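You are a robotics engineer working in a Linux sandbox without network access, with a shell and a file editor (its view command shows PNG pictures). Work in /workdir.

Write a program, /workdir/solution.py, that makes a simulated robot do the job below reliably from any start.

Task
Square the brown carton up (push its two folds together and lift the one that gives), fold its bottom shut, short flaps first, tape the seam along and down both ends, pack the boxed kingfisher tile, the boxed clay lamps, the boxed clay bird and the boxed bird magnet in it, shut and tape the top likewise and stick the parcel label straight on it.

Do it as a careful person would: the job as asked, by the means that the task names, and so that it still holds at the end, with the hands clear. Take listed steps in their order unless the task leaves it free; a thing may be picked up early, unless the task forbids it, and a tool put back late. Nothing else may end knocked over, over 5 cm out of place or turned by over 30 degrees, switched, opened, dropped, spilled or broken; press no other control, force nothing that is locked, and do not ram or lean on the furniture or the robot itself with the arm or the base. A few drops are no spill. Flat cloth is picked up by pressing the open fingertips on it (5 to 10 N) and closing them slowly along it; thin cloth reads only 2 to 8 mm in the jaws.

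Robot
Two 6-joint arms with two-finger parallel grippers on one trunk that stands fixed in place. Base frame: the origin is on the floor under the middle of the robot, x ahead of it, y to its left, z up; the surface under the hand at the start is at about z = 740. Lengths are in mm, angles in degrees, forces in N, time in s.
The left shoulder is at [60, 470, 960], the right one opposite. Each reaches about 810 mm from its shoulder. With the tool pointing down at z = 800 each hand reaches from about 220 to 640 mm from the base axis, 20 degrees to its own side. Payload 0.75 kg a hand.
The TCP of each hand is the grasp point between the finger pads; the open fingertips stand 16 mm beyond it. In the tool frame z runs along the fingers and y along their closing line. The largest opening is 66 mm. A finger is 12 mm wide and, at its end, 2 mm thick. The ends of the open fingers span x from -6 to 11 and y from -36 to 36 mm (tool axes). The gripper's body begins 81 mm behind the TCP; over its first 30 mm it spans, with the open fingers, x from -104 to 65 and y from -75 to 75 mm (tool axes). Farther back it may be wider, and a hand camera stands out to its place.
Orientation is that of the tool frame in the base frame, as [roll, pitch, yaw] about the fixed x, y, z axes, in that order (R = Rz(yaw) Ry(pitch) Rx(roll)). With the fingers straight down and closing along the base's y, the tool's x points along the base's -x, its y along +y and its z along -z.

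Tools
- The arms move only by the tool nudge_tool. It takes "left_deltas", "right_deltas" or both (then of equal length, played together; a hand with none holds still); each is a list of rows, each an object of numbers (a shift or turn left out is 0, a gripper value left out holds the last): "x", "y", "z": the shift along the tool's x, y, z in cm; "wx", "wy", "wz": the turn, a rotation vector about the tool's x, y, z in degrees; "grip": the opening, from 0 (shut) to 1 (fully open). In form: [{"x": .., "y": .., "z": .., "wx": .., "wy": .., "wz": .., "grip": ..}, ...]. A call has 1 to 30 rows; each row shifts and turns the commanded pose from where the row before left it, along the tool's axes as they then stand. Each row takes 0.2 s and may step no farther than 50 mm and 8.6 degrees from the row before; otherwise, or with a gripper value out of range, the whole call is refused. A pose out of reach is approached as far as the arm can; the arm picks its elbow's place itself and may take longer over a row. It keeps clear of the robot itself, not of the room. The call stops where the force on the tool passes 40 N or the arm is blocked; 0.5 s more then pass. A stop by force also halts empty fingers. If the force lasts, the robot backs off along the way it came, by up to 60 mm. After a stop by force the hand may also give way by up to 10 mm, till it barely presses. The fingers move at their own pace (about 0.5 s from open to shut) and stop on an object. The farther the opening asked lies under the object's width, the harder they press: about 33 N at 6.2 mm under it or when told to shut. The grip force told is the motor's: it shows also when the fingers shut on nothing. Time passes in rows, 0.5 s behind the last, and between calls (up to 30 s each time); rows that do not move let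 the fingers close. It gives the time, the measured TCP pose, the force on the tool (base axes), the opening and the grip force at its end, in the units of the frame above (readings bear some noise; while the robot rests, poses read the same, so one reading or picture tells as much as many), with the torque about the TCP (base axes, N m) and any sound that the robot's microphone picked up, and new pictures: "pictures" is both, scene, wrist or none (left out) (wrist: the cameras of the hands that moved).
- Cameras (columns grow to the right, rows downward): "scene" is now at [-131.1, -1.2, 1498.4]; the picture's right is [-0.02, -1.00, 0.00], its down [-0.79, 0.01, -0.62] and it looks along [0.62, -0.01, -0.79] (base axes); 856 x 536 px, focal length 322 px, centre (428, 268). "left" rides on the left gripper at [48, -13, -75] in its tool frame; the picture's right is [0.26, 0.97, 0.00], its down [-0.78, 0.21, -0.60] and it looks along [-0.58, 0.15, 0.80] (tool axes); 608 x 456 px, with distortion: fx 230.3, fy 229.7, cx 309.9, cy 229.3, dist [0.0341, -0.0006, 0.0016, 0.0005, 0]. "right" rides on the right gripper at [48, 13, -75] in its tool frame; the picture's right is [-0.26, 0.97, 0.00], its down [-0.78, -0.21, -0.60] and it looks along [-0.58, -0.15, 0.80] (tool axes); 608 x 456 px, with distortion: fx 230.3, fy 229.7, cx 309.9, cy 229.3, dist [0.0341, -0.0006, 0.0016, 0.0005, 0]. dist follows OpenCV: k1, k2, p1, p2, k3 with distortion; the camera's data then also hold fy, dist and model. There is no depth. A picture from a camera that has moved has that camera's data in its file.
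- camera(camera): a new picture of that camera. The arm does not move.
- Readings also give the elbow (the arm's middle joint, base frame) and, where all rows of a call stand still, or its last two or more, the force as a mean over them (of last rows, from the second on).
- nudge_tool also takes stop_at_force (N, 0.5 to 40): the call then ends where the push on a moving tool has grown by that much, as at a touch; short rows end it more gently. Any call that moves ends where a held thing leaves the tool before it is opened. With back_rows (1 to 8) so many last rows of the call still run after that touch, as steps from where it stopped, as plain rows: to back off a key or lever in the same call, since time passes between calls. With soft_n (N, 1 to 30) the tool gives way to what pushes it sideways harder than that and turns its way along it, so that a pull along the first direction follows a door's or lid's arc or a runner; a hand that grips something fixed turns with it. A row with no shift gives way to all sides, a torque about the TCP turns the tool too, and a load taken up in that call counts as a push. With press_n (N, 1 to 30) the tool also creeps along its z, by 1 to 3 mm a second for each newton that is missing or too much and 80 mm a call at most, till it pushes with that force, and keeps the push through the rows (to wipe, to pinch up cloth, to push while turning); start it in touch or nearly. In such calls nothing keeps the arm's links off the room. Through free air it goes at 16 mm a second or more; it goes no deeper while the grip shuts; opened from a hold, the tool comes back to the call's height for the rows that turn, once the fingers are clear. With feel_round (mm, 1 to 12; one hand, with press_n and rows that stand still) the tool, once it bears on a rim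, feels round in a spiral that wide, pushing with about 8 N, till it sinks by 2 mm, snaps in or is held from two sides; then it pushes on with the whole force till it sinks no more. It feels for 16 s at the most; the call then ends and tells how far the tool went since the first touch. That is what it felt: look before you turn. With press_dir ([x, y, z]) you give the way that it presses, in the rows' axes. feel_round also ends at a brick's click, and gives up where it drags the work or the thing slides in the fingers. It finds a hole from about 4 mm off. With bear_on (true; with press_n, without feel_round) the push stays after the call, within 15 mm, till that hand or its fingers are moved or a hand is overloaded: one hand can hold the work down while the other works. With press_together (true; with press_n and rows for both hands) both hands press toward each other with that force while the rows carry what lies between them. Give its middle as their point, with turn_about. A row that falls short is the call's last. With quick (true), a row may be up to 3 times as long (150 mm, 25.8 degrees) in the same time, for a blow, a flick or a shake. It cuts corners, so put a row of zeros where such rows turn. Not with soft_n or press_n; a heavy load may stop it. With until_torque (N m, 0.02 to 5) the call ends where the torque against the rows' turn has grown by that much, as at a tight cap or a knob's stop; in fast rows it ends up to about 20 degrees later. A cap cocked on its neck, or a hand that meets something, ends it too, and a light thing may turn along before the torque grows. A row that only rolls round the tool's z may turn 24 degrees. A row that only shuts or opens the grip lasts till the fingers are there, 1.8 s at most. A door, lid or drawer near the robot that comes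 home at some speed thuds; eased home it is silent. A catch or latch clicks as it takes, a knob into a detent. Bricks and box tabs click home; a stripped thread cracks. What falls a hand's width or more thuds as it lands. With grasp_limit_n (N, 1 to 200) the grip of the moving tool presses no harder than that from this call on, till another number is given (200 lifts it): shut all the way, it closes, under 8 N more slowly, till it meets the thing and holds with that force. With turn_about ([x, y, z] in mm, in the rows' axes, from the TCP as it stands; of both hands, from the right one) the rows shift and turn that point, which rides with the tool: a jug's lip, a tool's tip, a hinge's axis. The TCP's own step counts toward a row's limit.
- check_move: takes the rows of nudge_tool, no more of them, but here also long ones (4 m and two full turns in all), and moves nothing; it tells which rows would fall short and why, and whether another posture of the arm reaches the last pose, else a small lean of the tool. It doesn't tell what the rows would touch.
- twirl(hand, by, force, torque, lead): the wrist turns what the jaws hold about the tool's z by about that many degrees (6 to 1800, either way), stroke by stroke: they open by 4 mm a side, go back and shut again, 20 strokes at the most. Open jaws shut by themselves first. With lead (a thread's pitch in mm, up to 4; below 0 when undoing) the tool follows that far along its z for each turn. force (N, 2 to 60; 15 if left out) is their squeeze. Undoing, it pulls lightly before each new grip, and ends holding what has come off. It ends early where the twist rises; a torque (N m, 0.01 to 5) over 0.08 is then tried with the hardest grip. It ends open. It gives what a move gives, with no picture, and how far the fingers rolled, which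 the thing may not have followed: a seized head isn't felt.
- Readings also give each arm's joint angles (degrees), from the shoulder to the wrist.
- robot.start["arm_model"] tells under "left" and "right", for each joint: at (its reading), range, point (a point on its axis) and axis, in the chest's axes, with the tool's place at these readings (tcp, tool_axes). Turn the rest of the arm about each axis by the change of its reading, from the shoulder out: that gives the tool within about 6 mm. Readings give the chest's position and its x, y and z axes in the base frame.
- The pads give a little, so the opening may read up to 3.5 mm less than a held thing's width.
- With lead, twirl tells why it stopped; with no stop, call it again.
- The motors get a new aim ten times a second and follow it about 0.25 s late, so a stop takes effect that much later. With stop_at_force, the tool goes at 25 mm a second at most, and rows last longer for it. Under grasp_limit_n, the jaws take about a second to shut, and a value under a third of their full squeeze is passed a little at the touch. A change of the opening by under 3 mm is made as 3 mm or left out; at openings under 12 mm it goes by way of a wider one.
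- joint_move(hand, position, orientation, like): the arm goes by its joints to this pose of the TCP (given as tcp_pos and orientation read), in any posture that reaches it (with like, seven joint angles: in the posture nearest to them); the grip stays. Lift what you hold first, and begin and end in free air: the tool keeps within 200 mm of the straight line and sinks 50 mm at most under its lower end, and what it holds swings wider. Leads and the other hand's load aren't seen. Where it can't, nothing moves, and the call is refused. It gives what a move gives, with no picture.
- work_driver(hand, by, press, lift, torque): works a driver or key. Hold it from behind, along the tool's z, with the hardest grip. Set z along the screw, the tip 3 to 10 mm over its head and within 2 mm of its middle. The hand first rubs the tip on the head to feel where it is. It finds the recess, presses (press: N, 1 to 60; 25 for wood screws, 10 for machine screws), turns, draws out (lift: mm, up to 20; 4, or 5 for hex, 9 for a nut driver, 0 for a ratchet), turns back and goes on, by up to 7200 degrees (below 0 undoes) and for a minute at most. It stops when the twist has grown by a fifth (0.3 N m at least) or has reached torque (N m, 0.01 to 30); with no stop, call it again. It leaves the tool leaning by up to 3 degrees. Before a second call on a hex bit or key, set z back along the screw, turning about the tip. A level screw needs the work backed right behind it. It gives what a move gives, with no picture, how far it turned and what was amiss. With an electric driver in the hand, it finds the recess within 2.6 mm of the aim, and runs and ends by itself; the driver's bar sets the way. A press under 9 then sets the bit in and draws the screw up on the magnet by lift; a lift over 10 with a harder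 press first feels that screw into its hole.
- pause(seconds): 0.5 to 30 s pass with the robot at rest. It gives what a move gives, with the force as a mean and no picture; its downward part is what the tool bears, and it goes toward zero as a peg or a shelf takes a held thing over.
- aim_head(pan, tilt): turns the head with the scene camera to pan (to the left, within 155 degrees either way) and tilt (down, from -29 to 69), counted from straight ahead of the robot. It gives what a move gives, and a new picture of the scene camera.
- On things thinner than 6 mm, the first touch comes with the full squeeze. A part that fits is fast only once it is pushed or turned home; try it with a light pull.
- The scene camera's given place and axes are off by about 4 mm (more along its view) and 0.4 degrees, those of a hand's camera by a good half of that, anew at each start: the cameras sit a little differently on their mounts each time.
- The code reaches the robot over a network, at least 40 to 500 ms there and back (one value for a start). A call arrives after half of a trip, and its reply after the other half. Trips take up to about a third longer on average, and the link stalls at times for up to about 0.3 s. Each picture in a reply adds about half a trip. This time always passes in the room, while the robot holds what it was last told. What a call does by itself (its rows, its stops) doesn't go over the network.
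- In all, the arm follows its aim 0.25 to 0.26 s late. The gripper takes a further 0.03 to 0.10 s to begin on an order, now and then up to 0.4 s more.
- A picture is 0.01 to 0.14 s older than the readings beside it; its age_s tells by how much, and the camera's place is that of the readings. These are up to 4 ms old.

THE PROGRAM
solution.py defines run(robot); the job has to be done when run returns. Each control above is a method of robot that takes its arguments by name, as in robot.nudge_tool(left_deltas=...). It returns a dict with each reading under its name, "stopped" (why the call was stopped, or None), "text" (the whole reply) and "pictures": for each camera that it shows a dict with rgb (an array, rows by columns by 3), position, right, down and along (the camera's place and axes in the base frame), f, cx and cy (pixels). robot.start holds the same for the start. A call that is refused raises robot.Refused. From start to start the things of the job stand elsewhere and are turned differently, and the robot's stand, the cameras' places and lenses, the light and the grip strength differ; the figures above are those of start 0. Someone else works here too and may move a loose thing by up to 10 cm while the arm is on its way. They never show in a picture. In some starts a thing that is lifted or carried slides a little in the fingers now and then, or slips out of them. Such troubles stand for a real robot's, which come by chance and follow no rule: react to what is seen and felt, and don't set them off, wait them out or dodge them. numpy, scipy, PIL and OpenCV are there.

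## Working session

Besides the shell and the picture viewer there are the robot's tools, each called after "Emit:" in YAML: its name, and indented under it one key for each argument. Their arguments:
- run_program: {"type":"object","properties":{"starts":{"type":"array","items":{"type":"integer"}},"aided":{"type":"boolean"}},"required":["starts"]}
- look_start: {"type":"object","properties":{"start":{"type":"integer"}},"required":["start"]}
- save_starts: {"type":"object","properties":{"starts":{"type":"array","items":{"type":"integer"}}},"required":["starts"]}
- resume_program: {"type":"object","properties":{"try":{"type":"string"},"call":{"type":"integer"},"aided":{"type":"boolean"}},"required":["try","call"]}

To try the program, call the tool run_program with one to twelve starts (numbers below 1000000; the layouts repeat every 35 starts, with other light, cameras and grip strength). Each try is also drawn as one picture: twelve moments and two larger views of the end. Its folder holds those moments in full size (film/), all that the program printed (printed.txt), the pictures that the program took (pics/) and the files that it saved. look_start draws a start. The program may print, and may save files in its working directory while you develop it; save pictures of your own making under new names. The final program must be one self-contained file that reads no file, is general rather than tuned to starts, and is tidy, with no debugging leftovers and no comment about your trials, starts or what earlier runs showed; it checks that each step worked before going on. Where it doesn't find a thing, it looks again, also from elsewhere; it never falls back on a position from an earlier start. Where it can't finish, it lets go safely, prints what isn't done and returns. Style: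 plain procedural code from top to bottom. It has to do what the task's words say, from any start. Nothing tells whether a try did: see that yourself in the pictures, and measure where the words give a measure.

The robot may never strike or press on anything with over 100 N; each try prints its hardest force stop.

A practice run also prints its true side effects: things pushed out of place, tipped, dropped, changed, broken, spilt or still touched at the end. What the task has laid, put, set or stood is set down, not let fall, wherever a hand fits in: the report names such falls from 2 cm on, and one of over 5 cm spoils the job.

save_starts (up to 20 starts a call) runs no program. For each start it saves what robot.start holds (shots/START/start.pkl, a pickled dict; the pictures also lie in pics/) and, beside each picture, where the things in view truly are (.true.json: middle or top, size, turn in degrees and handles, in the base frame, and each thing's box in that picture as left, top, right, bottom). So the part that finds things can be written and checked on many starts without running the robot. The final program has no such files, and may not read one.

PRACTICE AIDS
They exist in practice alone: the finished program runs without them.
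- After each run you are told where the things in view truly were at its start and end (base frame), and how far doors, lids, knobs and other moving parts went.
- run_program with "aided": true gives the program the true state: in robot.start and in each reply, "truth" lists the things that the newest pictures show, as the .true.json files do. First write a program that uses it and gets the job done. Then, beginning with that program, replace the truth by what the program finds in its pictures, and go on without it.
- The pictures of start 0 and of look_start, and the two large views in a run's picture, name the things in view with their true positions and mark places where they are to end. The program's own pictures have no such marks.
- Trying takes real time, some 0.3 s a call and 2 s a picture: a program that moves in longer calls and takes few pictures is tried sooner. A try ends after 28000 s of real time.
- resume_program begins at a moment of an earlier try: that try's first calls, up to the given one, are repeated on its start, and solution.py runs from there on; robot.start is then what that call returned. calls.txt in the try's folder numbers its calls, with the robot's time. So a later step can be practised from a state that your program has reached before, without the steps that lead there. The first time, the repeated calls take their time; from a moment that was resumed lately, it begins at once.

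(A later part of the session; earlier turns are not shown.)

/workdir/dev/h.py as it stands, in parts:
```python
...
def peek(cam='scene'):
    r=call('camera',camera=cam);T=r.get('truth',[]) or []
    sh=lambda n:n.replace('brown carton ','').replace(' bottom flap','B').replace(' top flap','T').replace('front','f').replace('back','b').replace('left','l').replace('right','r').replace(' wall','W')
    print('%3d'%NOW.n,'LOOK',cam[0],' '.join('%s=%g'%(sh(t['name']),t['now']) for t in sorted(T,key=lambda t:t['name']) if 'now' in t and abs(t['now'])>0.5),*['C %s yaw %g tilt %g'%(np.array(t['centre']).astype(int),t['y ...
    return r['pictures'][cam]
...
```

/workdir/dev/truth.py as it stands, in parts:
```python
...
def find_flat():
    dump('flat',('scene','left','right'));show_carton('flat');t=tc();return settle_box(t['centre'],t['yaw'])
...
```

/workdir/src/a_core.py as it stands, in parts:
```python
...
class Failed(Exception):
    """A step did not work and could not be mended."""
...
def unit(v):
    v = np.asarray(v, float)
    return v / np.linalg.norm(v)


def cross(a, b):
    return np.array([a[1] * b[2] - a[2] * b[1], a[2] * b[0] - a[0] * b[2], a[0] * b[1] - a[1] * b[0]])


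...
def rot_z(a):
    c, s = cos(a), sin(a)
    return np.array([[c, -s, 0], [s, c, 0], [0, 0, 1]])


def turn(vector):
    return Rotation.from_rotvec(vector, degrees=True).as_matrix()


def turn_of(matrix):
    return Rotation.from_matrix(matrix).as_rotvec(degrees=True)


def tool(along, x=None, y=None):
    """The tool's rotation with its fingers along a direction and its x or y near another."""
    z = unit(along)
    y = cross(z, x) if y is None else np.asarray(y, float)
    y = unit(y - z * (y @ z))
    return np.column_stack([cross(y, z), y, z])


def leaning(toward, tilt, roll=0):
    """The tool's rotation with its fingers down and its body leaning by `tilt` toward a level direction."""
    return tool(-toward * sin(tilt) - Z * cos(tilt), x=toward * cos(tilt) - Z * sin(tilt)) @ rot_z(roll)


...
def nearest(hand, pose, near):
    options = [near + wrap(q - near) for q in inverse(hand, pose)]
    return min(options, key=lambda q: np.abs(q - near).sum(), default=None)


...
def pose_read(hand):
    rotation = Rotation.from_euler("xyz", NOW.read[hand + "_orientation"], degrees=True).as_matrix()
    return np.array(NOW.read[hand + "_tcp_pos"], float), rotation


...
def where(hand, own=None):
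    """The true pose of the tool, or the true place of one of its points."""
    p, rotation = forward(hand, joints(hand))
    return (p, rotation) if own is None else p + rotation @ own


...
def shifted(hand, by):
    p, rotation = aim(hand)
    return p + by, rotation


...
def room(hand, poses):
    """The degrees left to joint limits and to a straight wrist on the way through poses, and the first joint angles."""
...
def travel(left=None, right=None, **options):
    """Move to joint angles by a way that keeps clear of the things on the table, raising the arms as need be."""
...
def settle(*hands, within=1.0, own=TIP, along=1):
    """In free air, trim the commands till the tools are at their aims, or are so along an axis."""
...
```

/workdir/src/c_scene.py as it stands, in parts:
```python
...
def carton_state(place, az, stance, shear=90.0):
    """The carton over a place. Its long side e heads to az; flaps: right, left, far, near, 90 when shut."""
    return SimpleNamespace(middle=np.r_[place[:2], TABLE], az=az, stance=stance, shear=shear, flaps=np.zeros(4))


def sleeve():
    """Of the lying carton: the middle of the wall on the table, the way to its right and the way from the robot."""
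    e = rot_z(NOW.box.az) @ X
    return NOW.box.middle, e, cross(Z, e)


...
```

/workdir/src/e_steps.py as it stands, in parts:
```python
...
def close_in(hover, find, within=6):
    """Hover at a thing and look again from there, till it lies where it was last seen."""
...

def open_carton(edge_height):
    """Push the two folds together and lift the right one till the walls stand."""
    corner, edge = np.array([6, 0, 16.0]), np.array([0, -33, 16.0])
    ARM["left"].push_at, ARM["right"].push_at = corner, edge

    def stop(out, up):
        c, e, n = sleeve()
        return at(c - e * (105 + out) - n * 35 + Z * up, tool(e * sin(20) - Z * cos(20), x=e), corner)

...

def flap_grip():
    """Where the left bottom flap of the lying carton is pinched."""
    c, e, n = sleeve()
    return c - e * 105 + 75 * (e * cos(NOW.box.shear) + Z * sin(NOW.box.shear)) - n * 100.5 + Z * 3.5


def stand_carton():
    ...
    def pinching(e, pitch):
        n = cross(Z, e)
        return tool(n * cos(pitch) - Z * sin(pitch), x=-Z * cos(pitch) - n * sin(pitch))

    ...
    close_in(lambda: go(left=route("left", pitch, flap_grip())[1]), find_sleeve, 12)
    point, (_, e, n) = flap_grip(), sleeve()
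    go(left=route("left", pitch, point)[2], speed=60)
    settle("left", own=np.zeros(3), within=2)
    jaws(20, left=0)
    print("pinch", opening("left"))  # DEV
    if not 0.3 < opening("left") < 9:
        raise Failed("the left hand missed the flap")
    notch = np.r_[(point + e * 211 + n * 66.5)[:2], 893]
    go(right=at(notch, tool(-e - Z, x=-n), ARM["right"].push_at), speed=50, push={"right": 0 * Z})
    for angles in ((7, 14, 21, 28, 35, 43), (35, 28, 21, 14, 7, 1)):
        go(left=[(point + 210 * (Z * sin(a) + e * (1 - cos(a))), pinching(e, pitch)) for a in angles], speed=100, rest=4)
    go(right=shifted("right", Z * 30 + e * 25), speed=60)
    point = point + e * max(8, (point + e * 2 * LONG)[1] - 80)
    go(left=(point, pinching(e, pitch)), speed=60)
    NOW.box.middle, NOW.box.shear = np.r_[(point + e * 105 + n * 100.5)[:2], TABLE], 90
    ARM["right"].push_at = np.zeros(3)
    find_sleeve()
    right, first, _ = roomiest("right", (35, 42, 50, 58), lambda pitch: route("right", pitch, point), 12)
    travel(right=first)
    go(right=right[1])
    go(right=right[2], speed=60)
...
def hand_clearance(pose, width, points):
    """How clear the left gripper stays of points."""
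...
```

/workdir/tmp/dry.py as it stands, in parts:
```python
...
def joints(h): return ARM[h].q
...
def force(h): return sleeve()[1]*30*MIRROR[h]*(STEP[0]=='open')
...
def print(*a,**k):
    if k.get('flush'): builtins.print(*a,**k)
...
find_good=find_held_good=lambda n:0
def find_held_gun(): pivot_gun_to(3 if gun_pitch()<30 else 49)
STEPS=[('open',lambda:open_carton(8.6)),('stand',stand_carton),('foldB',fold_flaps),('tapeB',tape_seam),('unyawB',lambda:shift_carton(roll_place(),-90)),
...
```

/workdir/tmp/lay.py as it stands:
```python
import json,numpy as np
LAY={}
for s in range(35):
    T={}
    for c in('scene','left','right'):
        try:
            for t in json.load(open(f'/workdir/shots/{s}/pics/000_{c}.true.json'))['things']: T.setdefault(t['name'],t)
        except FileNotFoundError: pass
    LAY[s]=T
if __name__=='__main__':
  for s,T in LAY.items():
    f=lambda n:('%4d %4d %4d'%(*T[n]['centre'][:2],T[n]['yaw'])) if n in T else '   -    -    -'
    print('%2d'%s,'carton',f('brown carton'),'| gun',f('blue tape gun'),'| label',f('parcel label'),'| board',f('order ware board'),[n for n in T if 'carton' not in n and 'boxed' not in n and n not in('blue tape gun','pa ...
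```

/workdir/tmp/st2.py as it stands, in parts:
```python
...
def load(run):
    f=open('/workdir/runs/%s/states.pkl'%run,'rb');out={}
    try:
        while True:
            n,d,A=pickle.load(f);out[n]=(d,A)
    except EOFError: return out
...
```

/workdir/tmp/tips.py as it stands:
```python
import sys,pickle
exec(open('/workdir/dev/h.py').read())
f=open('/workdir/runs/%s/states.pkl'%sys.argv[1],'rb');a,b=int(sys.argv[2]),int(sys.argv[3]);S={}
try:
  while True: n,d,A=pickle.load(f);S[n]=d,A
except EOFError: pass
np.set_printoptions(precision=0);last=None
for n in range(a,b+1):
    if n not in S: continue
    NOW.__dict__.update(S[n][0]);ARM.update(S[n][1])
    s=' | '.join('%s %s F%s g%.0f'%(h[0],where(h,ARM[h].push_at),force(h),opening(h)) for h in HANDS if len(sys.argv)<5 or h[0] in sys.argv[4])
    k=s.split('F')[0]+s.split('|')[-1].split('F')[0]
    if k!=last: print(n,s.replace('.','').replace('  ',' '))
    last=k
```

View /workdir/tmp/a.png

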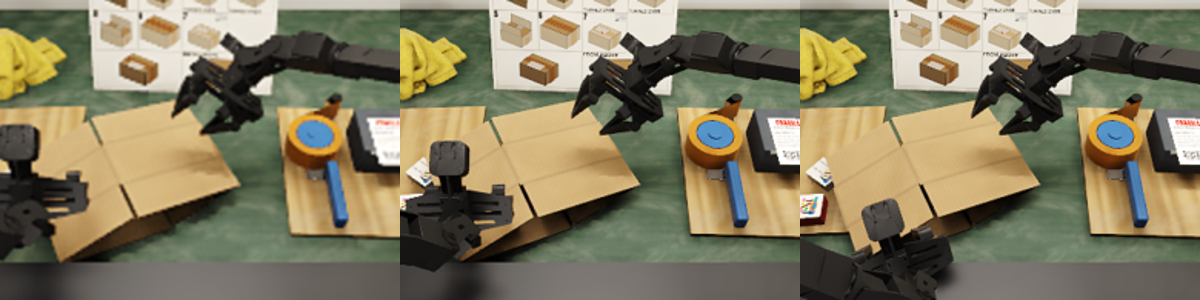

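```bash
cd /workdir && python3 - <<'E'
s=open('src/e_steps.py').read()
a=s.index('def open_carton');b=s.index('def flap_grip')
new='''CORNER, EDGE = np.array([6, 0, 16.0]), np.array([0, -33, 16.0])  # of the shut left fingertips, of the open right one


def fold_stop(out, up, tilt=20):
    """The left hand's pose with its shut fingertips beside the left fold."""
    c, e, n = sleeve()
    return at(c - e * (105 + out) - n * 35 + Z * up, tool(e * sin(tilt) - Z * cos(tilt), x=e), CORNER)


def fold_lifter(out, up, angle=2, down=0):
    """The right hand's pose with one fingertip at the right fold, or so far down the wall from it.

    The fold first rises from the elbow, because the shoulder has the push to bear.
    """
    c, e, n = sleeve()
    point = c + e * (105 + out) - n * 35 + Z * (up - 150 * sin(2)) + (150 - down) * (e * cos(angle) + Z * sin(angle))
    tilt, sway = np.interp(angle, [10, 75], [18, 45]), np.interp(angle, [2, 10, 25], [-2, 3, 0])
    return at(point, turn(unit(cross(Z, point - SHOULDER["right"])) * sway) @ tool(-e * sin(tilt) - Z * cos(tilt), x=-n), EDGE)


def swivel_needed():
    """By how much the flat carton has to turn for the right hand to clear the gun and the left one the robot."""
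    box, (c, e, _) = NOW.box, sleeve()
    roll = np.array([NOW.gun.middle + rot_z(NOW.gun.az) @ [39 + 55 * cos(a), 7.5 + 55 * sin(a), 28] for a in range(0, 360, 10)])
    for angle in range(0, 30, 2):
        NOW.box = carton_state(c + (e - rot_z(-angle) @ e) * 105, box.az - angle, "sleeve")
        fine = hand_clearance(fold_lifter(7, 0), 66, roll) > 6 and fold_stop(0, 0)[0][0] > 398 or NOW.box.az < -101
        NOW.box = box
        if fine:
            break
    return angle


def swivel_flat():
    """Turn the flat carton, if need be, by dragging its left end away under the left fingertips."""
    ARM["left"].push_at = TIP
    for attempt in range(3):
        angle, (c, e, n) = swivel_needed(), sleeve()
        if angle < 1 + attempt * 2:
            return

        def on_carton(by, up):
            return at(c + e * 105 - rot_z(-by) @ e * 165 + Z * up, leaning(rot_z(-by) @ -e, 15))

        travel(left=room("left", [on_carton(0, 120), on_carton(0, 8)])[1], grip={"left": 66})
        go(left=on_carton(0, 45))
        if find_flat() < 10:
            go(left=on_carton(0, 22))
            go(left=on_carton(0, 9), speed=30, push={"left": -Z * 7})
            go(left=on_carton(angle + 2, 9), speed=30, push={"left": n * 3 - Z * 7}, rest=3)
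            go(left=shifted("left", Z * 20), push={"left": 0 * Z}, speed=60)
            go(left=on_carton(angle, 120))
            NOW.box = carton_state(c + (e - rot_z(-angle) @ e) * 105, NOW.box.az - angle, "sleeve", 2)
            find_flat()


def open_carton(edge_height):
    """Push the two folds together, lift the right one till the walls stand, and pin the carton by its top corner."""
    def hover():
        if swivel_needed() > 4 or where("right", EDGE)[2] > TABLE + 150:
            swivel_flat()
        high, low = (fold_stop(8, 150), fold_lifter(8, 150)), (fold_stop(6, 60), fold_lifter(6, 75))
        travel(*[room(hand, [a, b])[1] for hand, a, b in zip(HANDS, high, low)], grip={"left": 0, "right": 66})
        go(*low)

    def span():
        return np.linalg.norm(where("right", EDGE) - where("left", CORNER))

    def raise_wall(angle, push):
        go(fold_stop(0.5, 4.1, np.interp(angle, [45, 70], [20, 28])), fold_lifter(0.5, height, angle), speed=30 if angle < 20 else 50,
           push={"left": e * push - 5 * Z, "right": -(e * cos(angle) + Z * sin(angle)) * push})

    close_in(hover, find_flat)
    ARM["left"].push_at, ARM["right"].push_at = CORNER, EDGE
    c, e, n = sleeve()
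    go(fold_stop(7, 20), fold_lifter(7, 18), speed=100)
    go(fold_stop(6, 4.1), fold_lifter(6, 0.8), speed=30, push={"left": -3 * Z, "right": -3 * Z}, rest=3)
    table = where("right", EDGE)[2] - TABLE - 0.8
    if table > 4 or where("left", CORNER)[2] > TABLE + 9:
        raise Failed("the fingertips did not get down beside the folds")
    height = edge_height + min(table, 0.5)
    go(right=fold_lifter(5, height + 3), push={"right": 0 * Z}, speed=30)
    for out in (3, 0.5):
        go(fold_stop(out, 4.1), fold_lifter(out, height), speed=20)
        settle("right", own=EDGE, within=0.5, along=Z)
    push = felt = 0
    while felt < 26:
        push += np.clip((29 - felt) * 0.8, 0, 8)
        go(aim("left"), aim("right"), push={"left": e * push - 5 * Z, "right": -e * push})
        felt = (force("right") - force("left")) @ e / 2
        if push > 32 or span() < 353:
            raise Failed("a fingertip slipped over its fold")
    for angle, share in ((5, 1), (8, 0.9), (11, 0.8), (16, 0.7), (25, 0.55)):
        raise_wall(angle, push * share)
        print("[%d z%.0f s%.1f F%.0f]" % (angle, where("right", EDGE)[2] - TABLE, span(), (force("right") - force("left")) @ e / 2), end="")  # DEV
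    if not 343 < span() < 358:
        for angle in (16, 8, 2):
            raise_wall(angle, 6)
        raise Failed("the fold did not give")
    for angle, push in ((35, 8), (50, 5), (65, 3), (76, 2)):
        raise_wall(angle, push)
    go(right=[fold_lifter(4, height, 77, 3), fold_lifter(3, height, 79, 40)], push={"right": -e * 2}, speed=40)
    go(right=fold_lifter(3, height, 80, 46), push={"right": -e * 4 - Z * 14}, speed=20, rest=3)
    peek()  # DEV
    go(fold_stop(14, 18, 28), shifted("right", -e * 16), push={"left": 0 * Z, "right": -e * 2 - Z * 14}, speed=30)
    go(fold_stop(30, 50, 28), shifted("right", -e * 10), speed=50)
    go(left=fold_stop(60, 160, 28))
    NOW.box.shear = 88


'''
s=s[:a]+new+s[b:]
s=s.replace('''    go(right=at(notch, tool(-e - Z, x=-n), ARM["right"].push_at), speed=50, push={"right": 0 * Z})
''','''    go(right=shifted("right", Z * 5 + e * 6), speed=30, push={"right": 0 * Z})
    go(right=[at(notch + e * 6 + Z * 6, tool(-e - Z, x=-n), EDGE), at(notch, tool(-e - Z, x=-n), EDGE)], speed=50)
''')
open('src/e_steps.py','w').write(s)
E
sed -i "s/^def find_held_gun/peek=lambda:0\ndef find_held_gun/" tmp/dry.py
cat > tmp/alldry.sh <<'E'
python3 tmp/dry.py $(seq 0 2 34) > tmp/d0.txt & python3 tmp/dry.py $(seq 1 2 34) > tmp/d1.txt; wait; cat tmp/d0.txt tmp/d1.txt | sed 's/\[[- 0-9.]*\]//2g' | sort -n | grep -v 's *$' | cut -c1-130
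E
sh tmp/alldry.sh
```

```text
4 [415.  11.] 2s  pack2:l=6 label:r=4
5 [481.  15.] 2s  pack3:l=5
6 [427.  -9.] 2s  pack0:l=7
13 [487.  54.] 2s  pack1:l=5
20 [435.  39.] 2s  label:r=5
26 [468. 175.] 2s  stand:r=6
28 [448.  -1.] 2s  label:r=7
30 [466. 204.] 2s  stand:r=6
```

```bash
cd /workdir && python3 - <<'E'
s=open('src/e_steps.py').read()
a=s.index('    notch = np.r_');b=s.index('    point = point + e * max(8')
s=s[:a]+'''    go(right=aim("right"), push={"right": -2 * Z}, rest=0)
    bends = np.linspace(0, 42, 7)
    arc = [(point + 210 * (Z * sin(a) + e * (1 - cos(a))), pinching(e, pitch)) for a in bends]
    go(arc[1:], [shifted("right", Z * 45 * sin(a) / cos(a)) for a in bends[1:]], speed=100, rest=6)
    peek()  # DEV
    go(arc[-2::-1], shifted("right", Z * 30 + e * 25), speed=100, push={"right": 0 * Z})
'''+s[b:]
open('src/e_steps.py','w').write(s)
E
sh tmp/alldry.sh | grep -i -e stand -e open -e fail
```

```text
26 [468. 175.] 2s  stand:r=6
30 [466. 204.] 2s  stand:r=6
```

Emit:
run_program:
  starts: [4,26]
  aided: true

```text
start 4: the program ran to its end; ended at 112 s after 84 calls; force stops 1, the hardest at 40 N; side effects: sh carton right is still touched; sh carton back is still touched; sh carton left is still touched; picture: runs/069_start4/film.png
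truly, at the start (base frame, mm): brown carton middle [415.0, 11.0, 742.0], turned -81.0 degrees; boxed kingfisher tile middle [318.0, 200.0, 765.0], turned -107.0 degrees; brown carton inside top [371.0, 4.0, 818.0], turned -81.0 degrees; boxed clay lamps middle [581.0, 234.0, 767.0], turned -30.0 degrees; boxed clay bird middle [355.0, 369.0, 770.0], turned 150.0 degrees; boxed bird magnet middle [455.0, 370.0, 763.0], turned 63.0 degrees; parcel label middle [432.0, -473.0, 827.0], turned -93.0 degrees; brown carton back bottom flap middle [352.0, -151.0, 751.0], turned to 0.0 degrees (shut 90.0, open 0.0); brown carton front bottom flap middle [327.0, -3.0, 742.0], turned to 0.0 degrees (shut 90.0, open 0.0); brown carton left bottom flap middle [326.0, 27.0, 748.0], turned to 0.0 degrees (shut 90.0, open 0.0); brown carton back wall middle [439.0, -136.0, 751.0], turned to 178.0 degrees (shut 90.0, open 0.0); brown carton left wall middle [410.0, 41.0, 748.0], turned to 2.0 degrees (shut 90.0, open 0.0); brown carton back top flap middle [527.0, -122.0, 751.0], turned to 0.0 degrees (shut 90.0, open 0.0); order ware board middle [445.0, 301.0, 746.0], turned -86.0 degrees; brown carton front top flap middle [502.0, 26.0, 742.0], turned to 0.0 degrees (shut 90.0, open 0.0); brown carton left top flap middle [494.0, 55.0, 748.0], turned to 0.0 degrees (shut 90.0, open 0.0)
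truly, at the end (base frame, mm): brown carton middle [455.0, 6.0, 743.0], turned -94.0 degrees; boxed kingfisher tile middle [318.0, 200.0, 765.0], turned -107.0 degrees; boxed clay lamps middle [581.0, 234.0, 767.0], turned -30.0 degrees; boxed clay bird middle [355.0, 369.0, 770.0], turned 150.0 degrees; boxed bird magnet middle [455.0, 370.0, 763.0], turned 63.0 degrees; parcel label middle [432.0, -473.0, 827.0], turned -93.0 degrees; brown carton left wall middle [462.0, 110.0, 820.0], turned to 88.4 degrees (shut 90.0, open 0.0); brown carton left bottom flap middle [377.0, 117.0, 820.0], turned to 0.0 degrees (shut 90.0, open 0.0); brown carton back wall middle [453.0, 1.0, 897.0], turned to 91.6 degrees (shut 90.0, open 0.0); brown carton right wall middle [446.0, -103.0, 820.0], turned to 88.4 degrees (shut 90.0, open 0.0); brown carton back bottom flap middle [365.0, 8.0, 896.0], turned to 0.0 degrees (shut 90.0, open 0.0); brown carton right bottom flap middle [361.0, -97.0, 819.0], turned to -0.0 degrees (shut 90.0, open 0.0); brown carton left top flap middle [547.0, 104.0, 821.0], turned to 0.0 degrees (shut 90.0, open 0.0); brown carton front bottom flap middle [366.0, 12.0, 743.0], turned to 0.5 degrees (shut 90.0, open 0.0); brown carton back top flap middle [542.0, -5.0, 897.0], turned to 0.0 degrees (shut 90.0, open 0.0); brown carton right top flap middle [531.0, -109.0, 820.0], turned to 0.0 degrees (shut 90.0, open 0.0)
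truly, parts that move: brown carton back bottom flap turns from 90 (shut) to 0 (open) degrees: 0 at the start, 0 to 0 on the way, 0 at the end; brown carton front bottom flap turns from 90 (shut) to 0 (open) degrees: 0 at the start, 0 to 0.5 on the way, 0.5 at the end; brown carton left bottom flap turns from 90 (shut) to 0 (open) degrees: 0 at the start, 0 to 0 on the way, 0 at the end; brown carton back wall turns from 90 (shut) to 0 (open) degrees: 178 at the start, 91.2 to 178 on the way, 91.6 at the end; brown carton left wall turns from 90 (shut) to 0 (open) degrees: 2 at the start, 2 to 88.8 on the way, 88.4 at the end; brown carton back top flap turns from 90 (shut) to 0 (open) degrees: 0 at the start, 0 to 0 on the way, 0 at the end; brown carton front top flap turns from 90 (shut) to 0 (open) degrees: 0 at the start, 0 to 0.2 on the way, 0.2 at the end; brown carton left top flap turns from 90 (shut) to 0 (open) degrees: 0 at the start, 0 to 0 on the way, 0 at the end
calib px 0.30 n 433 z peaks [738.5 739.5 750.5 751.5] [19 11  9  9] [array([ 0.4,  0.1,  0.2, -0.9,  1.1, -1.3]), array([-0.6, -0.2,  0.3,  1.7,  1.3,  3.4])]
== CK 28 survey t 34.7
 33 flat lW=2 tilt 0 at [415.  11.] az -81 off [0. 0.] 0.0
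 41 flat lW=2 tilt 0 at [441.  12.] az -90 off [ 7.7 -0.3] 1.0
 46 flat lW=2 tilt 0 at [441.  12.] az -90 off [0. 0.] 0.0
 54 flat lW=2 tilt 0 at [452.   9.] az -94 off [ 3.7 -2.7] 0.0
 59 flat lW=2 tilt 0 at [452.   9.] az -94 off [0. 0.] 0.0
[5 z12 s360.5 F28][8 z20 s360.3 F25][11 z27 s359.6 F24][16 z40 s358.1 F16][25 z61 s354.3 F13] 82 LOOK s bW=91.2 lW=88.8 C [454   7 744] yaw -94 tilt 1
 83 STOPPED stopped in row 1 (right hand): the force on the tool passed its limit at 40 N (the readings are from after the stop); the commanded pose is now the me
FAILED in open call 83
Traceback (most recent call last):
  File "<string>", line 13, in steps
  File "<string>", line 4, in s_open
  File "/workdir/src/e_steps.py", line 118, in open_carton
    go(fold_stop(14, 18, 28), shifted("right", -e * 16), push={"left": 0 * Z, "right": -e * 2 - Z * 14}, speed=30)
    ~~^^^^^^^^^^^^^^^^^^^^^^^^^^^^^^^^^^^^^^^^^^^^^^^^^^^^^^^^^^^^^^^^^^^^^^^^^^^^^^^^^^^^^^^^^^^^^^^^^^^^^^^^^^^^
  File "/workdir/src/a_core.py", line 292, in go
    raise Failed("a move was stopped: " + NOW.stop)
<run_path>.Failed: a move was stopped: stopped in row 1 (right hand): the force on the tool passed its limit at 40 N (the readings are from after the stop); the commanded pose is now the measured one
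 84 LOOK s bW=91.4 lW=88.6 rW=88.6 C [454   7 743] yaw -94 tilt 1

start 26: the program ran to its end; ended at 104 s after 73 calls; force stops 0; side effects: sh carton right is still touched; sh carton back is still touched; sh carton left is still touched; picture: runs/069_start26/film.png
truly, at the start (base frame, mm): brown carton middle [468.0, 175.0, 742.0], turned -78.0 degrees; boxed kingfisher tile middle [349.0, 509.0, 765.0], turned -8.0 degrees; brown carton inside top [425.0, 166.0, 818.0], turned -78.0 degrees; boxed clay lamps middle [574.0, 376.0, 767.0], turned -5.0 degrees; boxed clay bird middle [437.0, 447.0, 770.0], turned 166.0 degrees; boxed bird magnet middle [343.0, 385.0, 763.0], turned 41.0 degrees; parcel label middle [465.0, -308.0, 827.0], turned -91.0 degrees; brown carton back bottom flap middle [412.0, 11.0, 751.0], turned to 0.0 degrees (shut 90.0, open 0.0); brown carton back wall middle [499.0, 28.0, 751.0], turned to 178.0 degrees (shut 90.0, open 0.0); blue tape gun middle [460.0, -175.0, 781.0], turned -1.0 degrees; brown carton front bottom flap middle [381.0, 157.0, 742.0], turned to 0.0 degrees (shut 90.0, open 0.0); brown carton left bottom flap middle [379.0, 188.0, 748.0], turned to 0.0 degrees (shut 90.0, open 0.0); brown carton back top flap middle [586.0, 46.0, 751.0], turned to 0.0 degrees (shut 90.0, open 0.0); brown carton left wall middle [462.0, 205.0, 748.0], turned to 2.0 degrees (shut 90.0, open 0.0); packing ware board middle [461.0, -242.0, 746.0], turned -91.0 degrees; order ware board middle [481.0, 451.0, 746.0], turned -93.0 degrees
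truly, at the end (base frame, mm): brown carton middle [543.0, 167.0, 742.0], turned -103.0 degrees; boxed kingfisher tile middle [349.0, 509.0, 765.0], turned -8.0 degrees; brown carton inside top [500.0, 177.0, 819.0], turned -103.0 degrees; boxed clay lamps middle [574.0, 376.0, 767.0], turned -5.0 degrees; boxed clay bird middle [437.0, 447.0, 770.0], turned 166.0 degrees; boxed bird magnet middle [343.0, 385.0, 763.0], turned 41.0 degrees; parcel label middle [465.0, -308.0, 827.0], turned -91.0 degrees; brown carton back wall middle [509.0, 21.0, 751.0], turned to 178.0 degrees (shut 90.0, open 0.0); brown carton left wall middle [550.0, 197.0, 749.0], turned to 2.0 degrees (shut 90.0, open 0.0); brown carton back bottom flap middle [422.0, 42.0, 751.0], turned to 0.0 degrees (shut 90.0, open 0.0); brown carton left bottom flap middle [467.0, 216.0, 749.0], turned to 0.0 degrees (shut 90.0, open 0.0); brown carton front bottom flap middle [457.0, 188.0, 742.0], turned to 0.0 degrees (shut 90.0, open 0.0); blue tape gun middle [462.0, -190.0, 781.0], turned -2.0 degrees; brown carton back top flap middle [595.0, 1.0, 751.0], turned to 0.0 degrees (shut 90.0, open 0.0); brown carton left top flap middle [633.0, 177.0, 749.0], turned to 0.0 degrees (shut 90.0, open 0.0); order ware board middle [481.0, 451.0, 746.0], turned -93.0 degrees
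truly, parts that move: brown carton back bottom flap turns from 90 (shut) to 0 (open) degrees: 0 at the start, 0 to 0 on the way, 0 at the end; brown carton back wall turns from 90 (shut) to 0 (open) degrees: 178 at the start, 177.9 to 178 on the way, 178 at the end; brown carton front bottom flap turns from 90 (shut) to 0 (open) degrees: 0 at the start, 0 to 0 on the way, 0 at the end; brown carton left bottom flap turns from 90 (shut) to 0 (open) degrees: 0 at the start, 0 to 0 on the way, 0 at the end; brown carton back top flap turns from 90 (shut) to 0 (open) degrees: 0 at the start, 0 to 0 on the way, 0 at the end; brown carton left wall turns from 90 (shut) to 0 (open) degrees: 2 at the start, 2 to 2.1 on the way, 2 at the end; brown carton left top flap turns from 90 (shut) to 0 (open) degrees: 0 at the start, 0 to 0 on the way, 0 at the end; brown carton front top flap turns from 90 (shut) to 0 (open) degrees: 0 at the start, 0 to 0.2 on the way, 0.2 at the end
calib px 0.28 n 357 z peaks [753.5 754.5 740.5 741.5] [15  8  7  7] [array([-0.7, -0.4, -0.3,  2. ,  1.8, -0.7]), array([-0.1, -0.2, -0.3,  0.4,  1.5, -1.3])]
== CK 28 survey t 37.7
 33 flat lW=2 tilt 0 at [468. 175.] az -78 off [0. 0.] 0.0
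 41 flat lW=2 tilt 0 at [520. 170.] az -94 off [11.9 -5.7] 6.0
 46 flat lW=2 tilt 0 at [520. 170.] az -94 off [0. 0.] 0.0
 54 flat lW=2 tilt 0 at [540. 165.] az -101 off [ 5.5 -3. ] 1.0
 60 flat lW=2 tilt 0 at [540. 165.] az -101 off [0. 0.] 0.0
 72 STOPPED stopped in row 3 (left hand): the arm was blocked (hand on something outside); the commanded pose is now the measured one
FAILED in open call 72
Traceback (most recent call last):
  File "<string>", line 13, in steps
  File "<string>", line 4, in s_open
  File "/workdir/src/e_steps.py", line 102, in open_carton
    go(aim("left"), aim("right"), push={"left": e * push - 5 * Z, "right": -e * push})
    ~~^^^^^^^^^^^^^^^^^^^^^^^^^^^^^^^^^^^^^^^^^^^^^^^^^^^^^^^^^^^^^^^^^^^^^^^^^^^^^^^^
  File "/workdir/src/a_core.py", line 292, in go
    raise Failed("a move was stopped: " + NOW.stop)
<run_path>.Failed: a move was stopped: stopped in row 3 (left hand): the arm was blocked (hand on something outside); the commanded pose is now the measured one
 73 LOOK s bW=178 lW=2 C [543 167 742] yaw -103 tilt 0
```

```bash
cd /workdir && python3 tmp/tips.py 069_start4 77 84; python3 tmp/tips.py 069_start26 59 72 ; cat > tmp/lag.py <<'E'
import sys,pickle,glob
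exec(open('/workdir/dev/h.py').read())
for run in sys.argv[1:]:
  f=open('/workdir/runs/%s/states.pkl'%run,'rb');S={}
  try:
    while True: n,d,A=pickle.load(f);S[n]=d,A
  except EOFError: pass
  for h in HANDS:
    best=[]
    for n in S:
        NOW.__dict__.update(S[n][0]);ARM.update(S[n][1]);c=ARM[h].command;p,R=pose_read(h);qc=nearest(h,c,ARM[h].q)
        if qc is not None and n>28: best.append((round(np.linalg.norm(c[0]-p),1),round(np.linalg.norm(turn_of(R.T@c[1])),1),n,round(np.abs(qc+ARM[h].offset-joints(h)).max(),1)))
    print(run,h[0],[tuple(map(float,b)) for b in sorted(best)[-2:]])
E
python3 tmp/lag.py 069_start26 067_start30 067_start7 068_start30
```

```text
77 l [424 117 743] F[4 2 3] g0 | r [ 402 -194 856] F[-0 -6 1] g66
78 l [424 118 743] F[3 1 0] g0 | r [ 403 -160 878] F[-2 -4 0] g66
79 l [424 118 743] F[4 0 1] g0 | r [ 407 -131 889] F[-5 -6 7] g66
80 l [424 118 743] F[ 3 -0 2] g0 | r [ 413 -105 891] F[-6 -6 28] g63
81 l [424 118 743] F[4 1 0] g0 | r [ 413 -102 891] F[-5 -7 38] g62
83 l [424 119 743] F[0 2 0] g0 | r [ 413 -100 893] F[-0 -1 4] g66
59 l [528 286 798] F[ 2 -1 1] g0 | r [460 -54 826] F[0 0 2] g66
61 l [527 281 759] F[ 2 -0 2] g0 | r [456 -79 768] F[-0 3 9] g65
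62 l [527 281 747] F[-2 3 10] g0 | r [453 -81 743] F[-4 -4 11] g66
63 l [527 281 747] F[-7 5 17] g0 | r [454 -82 752] F[ 2 1 -3] g66
64 l [527 281 747] F[-8 6 14] g0 | r [455 -82 749] F[-4 -4 2] g66
65 l [527 281 747] F[-9 7 15] g0 | r [455 -79 748] F[-5 -5 2] g66
66 l [527 281 747] F[-10  7 14] g0 | r [458 -79 750] F[-5 -5 2] g66
67 l [527 281 747] F[-9 8 13] g0 | r [458 -79 749] F[ 5 6 -2] g66
68 l [528 279 747] F[-2 13 14] g0 | r [454 -73 750] F[ 4 -1 -2] g66
69 l [528 278 747] F[ 1 20 11] g0 | r [454 -74 750] F[ 3 -9 -2] g66
71 l [530 279 747] F[ 6 30 7] g0 | r [452 -72 750] F[ 1 -22 -2] g66
72 l [531 279 747] F[ 7 30 10] g0 | r [451 -72 750] F[ -1 -24 -2] g66
069_start26 l [(57.5, 4.5, 70.0, 5.6), (73.0, 5.7, 71.0, 7.3)]
069_start26 r [(59.9, 6.4, 70.0, 3.8), (68.4, 7.4, 71.0, 4.1)]
067_start30 l [(51.8, 4.1, 114.0, 5.9), (51.8, 4.1, 115.0, 5.9)]
067_start30 r [(88.1, 9.6, 120.0, 6.5), (88.1, 9.6, 121.0, 6.5)]
067_start7 l [(69.2, 5.9, 114.0, 7.0), (69.2, 5.9, 115.0, 7.0)]
067_start7 r [(61.7, 7.7, 131.0, 4.5), (61.7, 7.7, 132.0, 4.5)]
068_start30 l [(32.4, 2.8, 44.0, 3.7), (33.1, 2.8, 43.0, 3.8)]
068_start30 r [(39.7, 4.5, 48.0, 3.3), (40.5, 4.6, 47.0, 3.5)]
```

```bash
cd /workdir && python3 - <<'E'
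s=open('src/e_steps.py').read()
a=s.index('def fold_lifter');b=s.index('def open_carton')
s=s[:a]+'''def fold_lifter(out, up, angle=2):
    """The right hand's pose with one fingertip at the right fold, which first rises from the elbow: the shoulder bears the push."""
    c, e, n = sleeve()
    point = c + e * (105 + out + 150 * cos(angle)) - n * 35 + Z * (up + 150 * (sin(angle) - sin(2)))
    tilt, sway = np.interp(angle, [10, 80], [18, 45]), np.interp(angle, [2, 10, 25], [-2, 3, 0])
    return at(point, turn(unit(cross(Z, point - SHOULDER["right"])) * sway) @ tool(-e * sin(tilt) - Z * cos(tilt), x=-n), EDGE)


def swivelled(hand, angle):
    """The flat carton as it lies when a hand has dragged its end round by an angle."""
    c, e, _ = sleeve()
    return carton_state(c + (e - rot_z(-angle) @ e) * (75 - 108 * MIRROR[hand]), NOW.box.az - angle, "sleeve", 2)


def swivel_needed(hand, spare):
    """By how much the flat carton has to turn for the right hand to clear the gun, or the left one the robot."""
    box, states = NOW.box, [swivelled(hand, angle) for angle in range(25)]
    roll = np.array([NOW.gun.middle + rot_z(NOW.gun.az) @ [39 + 55 * cos(a), 7.5 + 55 * sin(a), 28] for a in range(0, 360, 10)])
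    for angle, NOW.box in enumerate(states):
        if NOW.box.az < -106 or spare < (fold_stop(0, 0)[0][0] - 392 if hand == "left" else hand_clearance(fold_lifter(7, 0), 66, roll)):
            break
    NOW.box = box
    return angle


def swivel_flat(hand):
    """Turn the flat carton by dragging one end along under the open fingertips."""
    angle, (c, e, n), side = swivel_needed(hand, 10), sleeve(), MIRROR[hand]
    ARM[hand].push_at = TIP

    def on_carton(by, up):
        along = rot_z(-by) @ e * side
        return {hand: at(c + e * (75 - 108 * side) + along * 246 + Z * (up + 10 + side), leaning(along, 15))}

    travel(**{hand: room(hand, [on_carton(0, up)[hand] for up in (130, 0)])[1]}, grip={hand: 66})
    go(**on_carton(0, 50))
    if find_flat() < 10:
        go(**on_carton(0, 13))
        go(**on_carton(0, 0), speed=30, push={hand: -Z * 7})
        go(**on_carton(angle, 0), speed=35, push={hand: -n * side * 3 - Z * 7}, rest=3)
        go(**on_carton(angle, 20), push={hand: 0 * Z}, speed=60, rest=0)
        go(**on_carton(angle, 130))
        NOW.box = swivelled(hand, angle)
        find_flat()


'''+s[b:]
s=s.replace('''        if swivel_needed() > 4 or where("right", EDGE)[2] > TABLE + 150:
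            swivel_flat()
''','''        for hand in HANDS * 2:
            if swivel_needed(hand, 3):
                swivel_flat(hand)
''')
s=s.replace('''    while felt < 26:
        push += np.clip((29 - felt) * 0.8, 0, 8)
''','''    while felt < 26 and push < 26:
        push = min(26, push + np.clip((29 - felt) * 0.8, 0, 8))
''').replace('if push > 32 or span() < 353:','if span() < 353:')
a=s.index('    for angle, push in ((35, 8)');b=s.index('def flap_grip')
s=s[:a]+'''    for angle, push in ((35, 8), (50, 5), (65, 4), (77, 5), (85, 11)):
        raise_wall(angle, push)
    go(fold_stop(14, 18, 28), fold_lifter(0.5, height, 89), push={"left": 0 * Z, "right": -e * 1.5 - Z * 11}, speed=30)
    go(left=[fold_stop(30, 50, 28), fold_stop(60, 160, 28)], speed=100)
    NOW.box.shear = 90


'''+s[b:]
a=s.index('    go(right=aim("right"), push={"right": -2 * Z}');b=s.index('    point = point + e * max(8')
s=s[:a]+'''    arc = [(point + 210 * (Z * sin(a) + e * (1 - cos(a))), pinching(e, pitch)) for a in np.linspace(0, 42, 7)]
    go(arc[1:], aim("right"), speed=100, push={"right": -4 * Z}, rest=6)
    peek()  # DEV
    go(arc[-2::-1], shifted("right", Z * 30 + e * 25), speed=100, push={"right": 0 * Z})
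'''+s[b:]
s=s.replace('''    """Push the two folds together, lift the right one till the walls stand, and pin the carton by its top corner."""''','''    """Push the two folds together, lift the right one till the walls stand, and pin the carton down by that fold."""''')
open('src/e_steps.py','w').write(s)
E
sh tmp/alldry.sh | grep -i -e stand -e open -e fail
```

```text
26 [468. 175.] 2s ['FAIL open swivel_flat:58'] 
30 [466. 204.] 2s  stand:r=6
```

Emit:
run_program:
  starts: [4,26]
  aided: true

```text
start 4: the program ran to its end; ended at 469 s after 270 calls; force stops 1, the hardest at 48 N; side effects: sh tile is still touched; picture: runs/070_start4/film.png
truly, at the start (base frame, mm): brown carton middle [415.0, 11.0, 742.0], turned -81.0 degrees; boxed kingfisher tile middle [318.0, 200.0, 765.0], turned -107.0 degrees; brown carton inside top [371.0, 4.0, 818.0], turned -81.0 degrees; boxed clay lamps middle [581.0, 234.0, 767.0], turned -30.0 degrees; boxed clay bird middle [355.0, 369.0, 770.0], turned 150.0 degrees; boxed bird magnet middle [455.0, 370.0, 763.0], turned 63.0 degrees; parcel label middle [432.0, -473.0, 827.0], turned -93.0 degrees; brown carton back bottom flap middle [352.0, -151.0, 751.0], turned to 0.0 degrees (shut 90.0, open 0.0); brown carton front bottom flap middle [327.0, -3.0, 742.0], turned to 0.0 degrees (shut 90.0, open 0.0); brown carton left bottom flap middle [326.0, 27.0, 748.0], turned to 0.0 degrees (shut 90.0, open 0.0); brown carton back wall middle [439.0, -136.0, 751.0], turned to 178.0 degrees (shut 90.0, open 0.0); brown carton left wall middle [410.0, 41.0, 748.0], turned to 2.0 degrees (shut 90.0, open 0.0); brown carton back top flap middle [527.0, -122.0, 751.0], turned to 0.0 degrees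 (shut 90.0, open 0.0); order ware board middle [445.0, 301.0, 746.0], turned -86.0 degrees; brown carton front top flap middle [502.0, 26.0, 742.0], turned to 0.0 degrees (shut 90.0, open 0.0); brown carton left top flap middle [494.0, 55.0, 748.0], turned to 0.0 degrees (shut 90.0, open 0.0)
truly, at the end (base frame, mm): brown carton middle [448.0, -29.0, 792.0], turned -90.0 degrees; boxed kingfisher tile middle [318.0, 199.0, 765.0], turned -108.0 degrees; brown carton inside top [371.0, -30.0, 748.0], turned -90.0 degrees; boxed clay lamps middle [581.0, 234.0, 767.0], turned -30.0 degrees; boxed clay bird middle [355.0, 369.0, 770.0], turned 150.0 degrees; boxed bird magnet middle [455.0, 370.0, 763.0], turned 63.0 degrees; parcel label middle [432.0, -473.0, 827.0], turned -93.0 degrees; brown carton back top flap middle [262.0, -36.0, 864.0], turned to -56.9 degrees (shut 90.0, open 0.0); brown carton left top flap middle [369.0, 99.0, 868.0], turned to -40.8 degrees (shut 90.0, open 0.0); brown carton left wall middle [370.0, 74.0, 792.0], turned to 87.9 degrees (shut 90.0, open 0.0); order ware board middle [445.0, 301.0, 746.0], turned -86.0 degrees; brown carton left bottom flap middle [372.0, 36.0, 746.0], turned to 89.9 degrees (shut 90.0, open 0.0); brown carton back wall middle [294.0, -36.0, 792.0], turned to 92.1 degrees (shut 90.0, open 0.0); brown carton right top flap middle [373.0, -164.0, 869.0], turned to -39.2 degrees (shut 90.0, open 0.0); brown carton back bottom flap middle [332.0, -36.0, 742.0], turned to 90.2 degrees (shut 90.0, open 0.0); brown carton front bottom flap middle [409.0, -30.0, 742.0], turned to 90.2 degrees (shut 90.0, open 0.0)
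truly, parts that move: brown carton back bottom flap turns from 90 (shut) to 0 (open) degrees: 0 at the start, -3.2 to 90.3 on the way, 90.2 at the end; brown carton front bottom flap turns from 90 (shut) to 0 (open) degrees: 0 at the start, -1.5 to 90.3 on the way, 90.2 at the end; brown carton left bottom flap turns from 90 (shut) to 0 (open) degrees: 0 at the start, -0.6 to 146.9 on the way, 89.9 at the end; brown carton back wall turns from 90 (shut) to 0 (open) degrees: 178 at the start, 48.7 to 178 on the way, 92.1 at the end; brown carton left wall turns from 90 (shut) to 0 (open) degrees: 2 at the start, 2 to 131.3 on the way, 87.9 at the end; brown carton back top flap turns from 90 (shut) to 0 (open) degrees: 0 at the start, -101.9 to 1.6 on the way, -56.9 at the end; brown carton front top flap turns from 90 (shut) to 0 (open) degrees: 0 at the start, -96.5 to 3.6 on the way, -53.5 at the end; brown carton left top flap turns from 90 (shut) to 0 (open) degrees: 0 at the start, -75.3 to 0 on the way, -40.8 at the end
6 F14][25 z62 s354.8 F13]== CK 83 open t 118.3
 89 sleeve lW=90 tilt 0 at [450.  14.] az -95 off [-1. -3.] 1.0
pinch 2.8
 95 LOOK s bB=-3.2 bW=48.7 lB=3.3 lW=131.3 rW=131.3 C [449 -13 811] yaw -97 tilt 41
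100 sleeve lW=88 tilt 0 at [450.   8.] az -95 off [0.7 2.2] 0.0
== CK 110 stand t 170.4
113 bottom up lW=86 tilt 90 at [363.6  28.4] az -86 off [8.6 8.4] 4.0
122 bottom up lB=96 lW=87 rB=97 tilt 90 at [363.6  30.4] az -86 off [0. 2.] 0.0
130 bottom up bB=53 fB=53 fT=2 lB=89 lW=88 rB=88 tilt 90 at [364.   29.7] az -72 off [ 0.4 -0.6] 14.0
== CK 130 foldB t 219.7
140 bottom up bB=52 fB=53 lB=89 lW=88 rB=88 tilt 90 at [384.5  -0.2] az -31 off [-0.5 -0.2] 2.0
164 gun phi 3.3 (thought 10.0) twist -0.9 grip at [-34.  -20.2  -0.5] g 21.8
167 bottom up bB=90 fB=90 lB=90 lW=88 rB=90 tilt 90 at [384.5  -1.2] az -31 off [ 0. -1.] 0.0
203 gun phi 48.1 (thought 49.0) twist -0.4 grip at [-51.5 -17.4 -11.3] g 21.8
210 bottom up bB=90 fB=90 lB=90 lW=88 tilt 90 at [383.5  -0.2] az -31 off [-1.  1.] 0.0
== CK 210 tapeB t 369.6
220 bottom up bB=90 fB=90 lB=90 lW=88 rB=90 tilt 90 at [358.7  21.7] az -91 off [-1.3  1.7] -1.0
== CK 220 unyawB t 388.2
229 on its side bB=90 fB=90 lB=90 lW=88 rB=90 tilt 180 at [371.  22.] az -90 off [3.2 2. ] 0.0
== CK 229 roll1 t 404.3
240 upright lB=90 lW=88 rB=90 tilt 90 at [358.3  22.3] az -91 off [3.3 2.3] -1.0
== CK 240 roll2 t 424.7
243 upright lB=90 lW=88 rB=90 tilt 90 at [358.3  22.3] az -91 off [0. 0.] 0.0
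252 upright lB=90 lT=-41 lW=88 rB=90 rT=-40 tilt 90 at [358.3  23.7] az -92 off [0.  1.3] -1.0
260 upright bB=90 bT=-57 fB=90 fT=-54 lT=-41 lW=88 rT=-39 tilt 90 at [365.2  24. ] az -90 off [7.  0.3] 2.0
== CK 260 splay t 454.5
269 STOPPED stopped in row 7 (left hand): the force on the tool passed its limit at 48 N (the readings are from after the stop); the commanded pose is now the mea
FAILED in pack0 call 269
Traceback (most recent call last):
  File "<string>", line 13, in steps
  File "<string>", line 8, in <lambda>
  File "/workdir/src/e_steps.py", line 549, in pack
    go(left=take[2], speed=60)
    ~~^^^^^^^^^^^^^^^^^^^^^^^^
  File "/workdir/src/a_core.py", line 292, in go
    raise Failed("a move was stopped: " + NOW.stop)
<run_path>.Failed: a move was stopped: stopped in row 7 (left hand): the force on the tool passed its limit at 48 N (the readings are from after the stop); the commanded pose is now the measured one
270 LOOK s bB=90.2 bT=-56.9 bW=92.1 fB=90.2 lB=89.9 lT=-40.8 lW=87.9 rT=-39.2 C [448 -29 792] yaw -90 tilt 90

start 26: the program ran to its end; ended at 41 s after 29 calls; force stops 0; side effects: none; picture: runs/070_start26/film.png
truly, at the start (base frame, mm): brown carton middle [468.0, 175.0, 742.0], turned -78.0 degrees; boxed kingfisher tile middle [349.0, 509.0, 765.0], turned -8.0 degrees; brown carton inside top [425.0, 166.0, 818.0], turned -78.0 degrees; boxed clay lamps middle [574.0, 376.0, 767.0], turned -5.0 degrees; boxed clay bird middle [437.0, 447.0, 770.0], turned 166.0 degrees; boxed bird magnet middle [343.0, 385.0, 763.0], turned 41.0 degrees; parcel label middle [465.0, -308.0, 827.0], turned -91.0 degrees; brown carton back bottom flap middle [412.0, 11.0, 751.0], turned to 0.0 degrees (shut 90.0, open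 0.0); brown carton back wall middle [499.0, 28.0, 751.0], turned to 178.0 degrees (shut 90.0, open 0.0); blue tape gun middle [460.0, -175.0, 781.0], turned -1.0 degrees; brown carton front bottom flap middle [381.0, 157.0, 742.0], turned to 0.0 degrees (shut 90.0, open 0.0); brown carton left bottom flap middle [379.0, 188.0, 748.0], turned to 0.0 degrees (shut 90.0, open 0.0); brown carton back top flap middle [586.0, 46.0, 751.0], turned to 0.0 degrees (shut 90.0, open 0.0); brown carton left wall middle [462.0, 205.0, 748.0], turned to 2.0 degrees (shut 90.0, open 0.0); packing ware board middle [461.0, -242.0, 746.0], turned -91.0 degrees; order ware board middle [481.0, 451.0, 746.0], turned -93.0 degrees
truly, at the end (base frame, mm): brown carton middle [468.0, 175.0, 742.0], turned -78.0 degrees; boxed kingfisher tile middle [349.0, 509.0, 765.0], turned -8.0 degrees; brown carton inside top [425.0, 166.0, 818.0], turned -78.0 degrees; boxed clay lamps middle [574.0, 376.0, 767.0], turned -5.0 degrees; boxed clay bird middle [437.0, 447.0, 770.0], turned 166.0 degrees; boxed bird magnet middle [343.0, 385.0, 763.0], turned 41.0 degrees; parcel label middle [465.0, -308.0, 827.0], turned -91.0 degrees; order ware board middle [481.0, 451.0, 746.0], turned -93.0 degrees; label feeder middle [491.0, -308.0, 789.0], turned -91.0 degrees; packing ware board middle [461.0, -242.0, 746.0], turned -91.0 degrees; brown carton left bottom flap middle [379.0, 188.0, 748.0], turned to 0.0 degrees (shut 90.0, open 0.0); brown carton left wall middle [462.0, 205.0, 748.0], turned to 2.0 degrees (shut 90.0, open 0.0); brown carton front bottom flap middle [381.0, 157.0, 742.0], turned to 0.0 degrees (shut 90.0, open 0.0); blue tape gun middle [460.0, -175.0, 781.0], turned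 -1.0 degrees; brown carton left top flap middle [546.0, 222.0, 748.0], turned to 0.0 degrees (shut 90.0, open 0.0)
truly, parts that move: brown carton back bottom flap turns from 90 (shut) to 0 (open) degrees: 0 at the start, 0 to 0 on the way, 0 at the end; brown carton back wall turns from 90 (shut) to 0 (open) degrees: 178 at the start, 178 to 178 on the way, 178 at the end; brown carton front bottom flap turns from 90 (shut) to 0 (open) degrees: 0 at the start, 0 to 0 on the way, 0 at the end; brown carton left bottom flap turns from 90 (shut) to 0 (open) degrees: 0 at the start, 0 to 0 on the way, 0 at the end; brown carton back top flap turns from 90 (shut) to 0 (open) degrees: 0 at the start, 0 to 0 on the way, 0 at the end; brown carton left wall turns from 90 (shut) to 0 (open) degrees: 2 at the start, 2 to 2 on the way, 2 at the end; brown carton left top flap turns from 90 (shut) to 0 (open) degrees: 0 at the start, 0 to 0 on the way, 0 at the end; brown carton front top flap turns from 90 (shut) to 0 (open) degrees: 0 at the start, 0 to 0 on the way, 0 at the end
calib px 0.28 n 354 z peaks [753.5 740.5 741.5 754.5] [15  9  9  8] [array([-0.8, -0.3, -0.3,  2.1,  1.8, -0.6]), array([-0.1, -0.1, -0.3,  0.5,  1.5, -1.3])]
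== CK 28 survey t 37.7
FAILED in open call 28
Traceback (most recent call last):
  File "/workdir/src/a_core.py", line 366, in swing
    glide(goals, **options)
    ~~~~~^^^^^^^^^^^^^^^^^^
  File "/workdir/src/a_core.py", line 346, in glide
    done = play({h: [ARM[h].q + (q - ARM[h].q) * share for share in shares] for h, q in goals.items()}, **options)
  File "<string>", line 20, in play
  File "/workdir/src/a_core.py", line 242, in play
    for k in range(len(commands[hand]) - 1):
                                ^^^^
UnboundLocalError: cannot access local variable 'hand' where it is not associated with a value
 29 LOOK s lW=2 C [468 175 742] yaw -78 tilt 0
```

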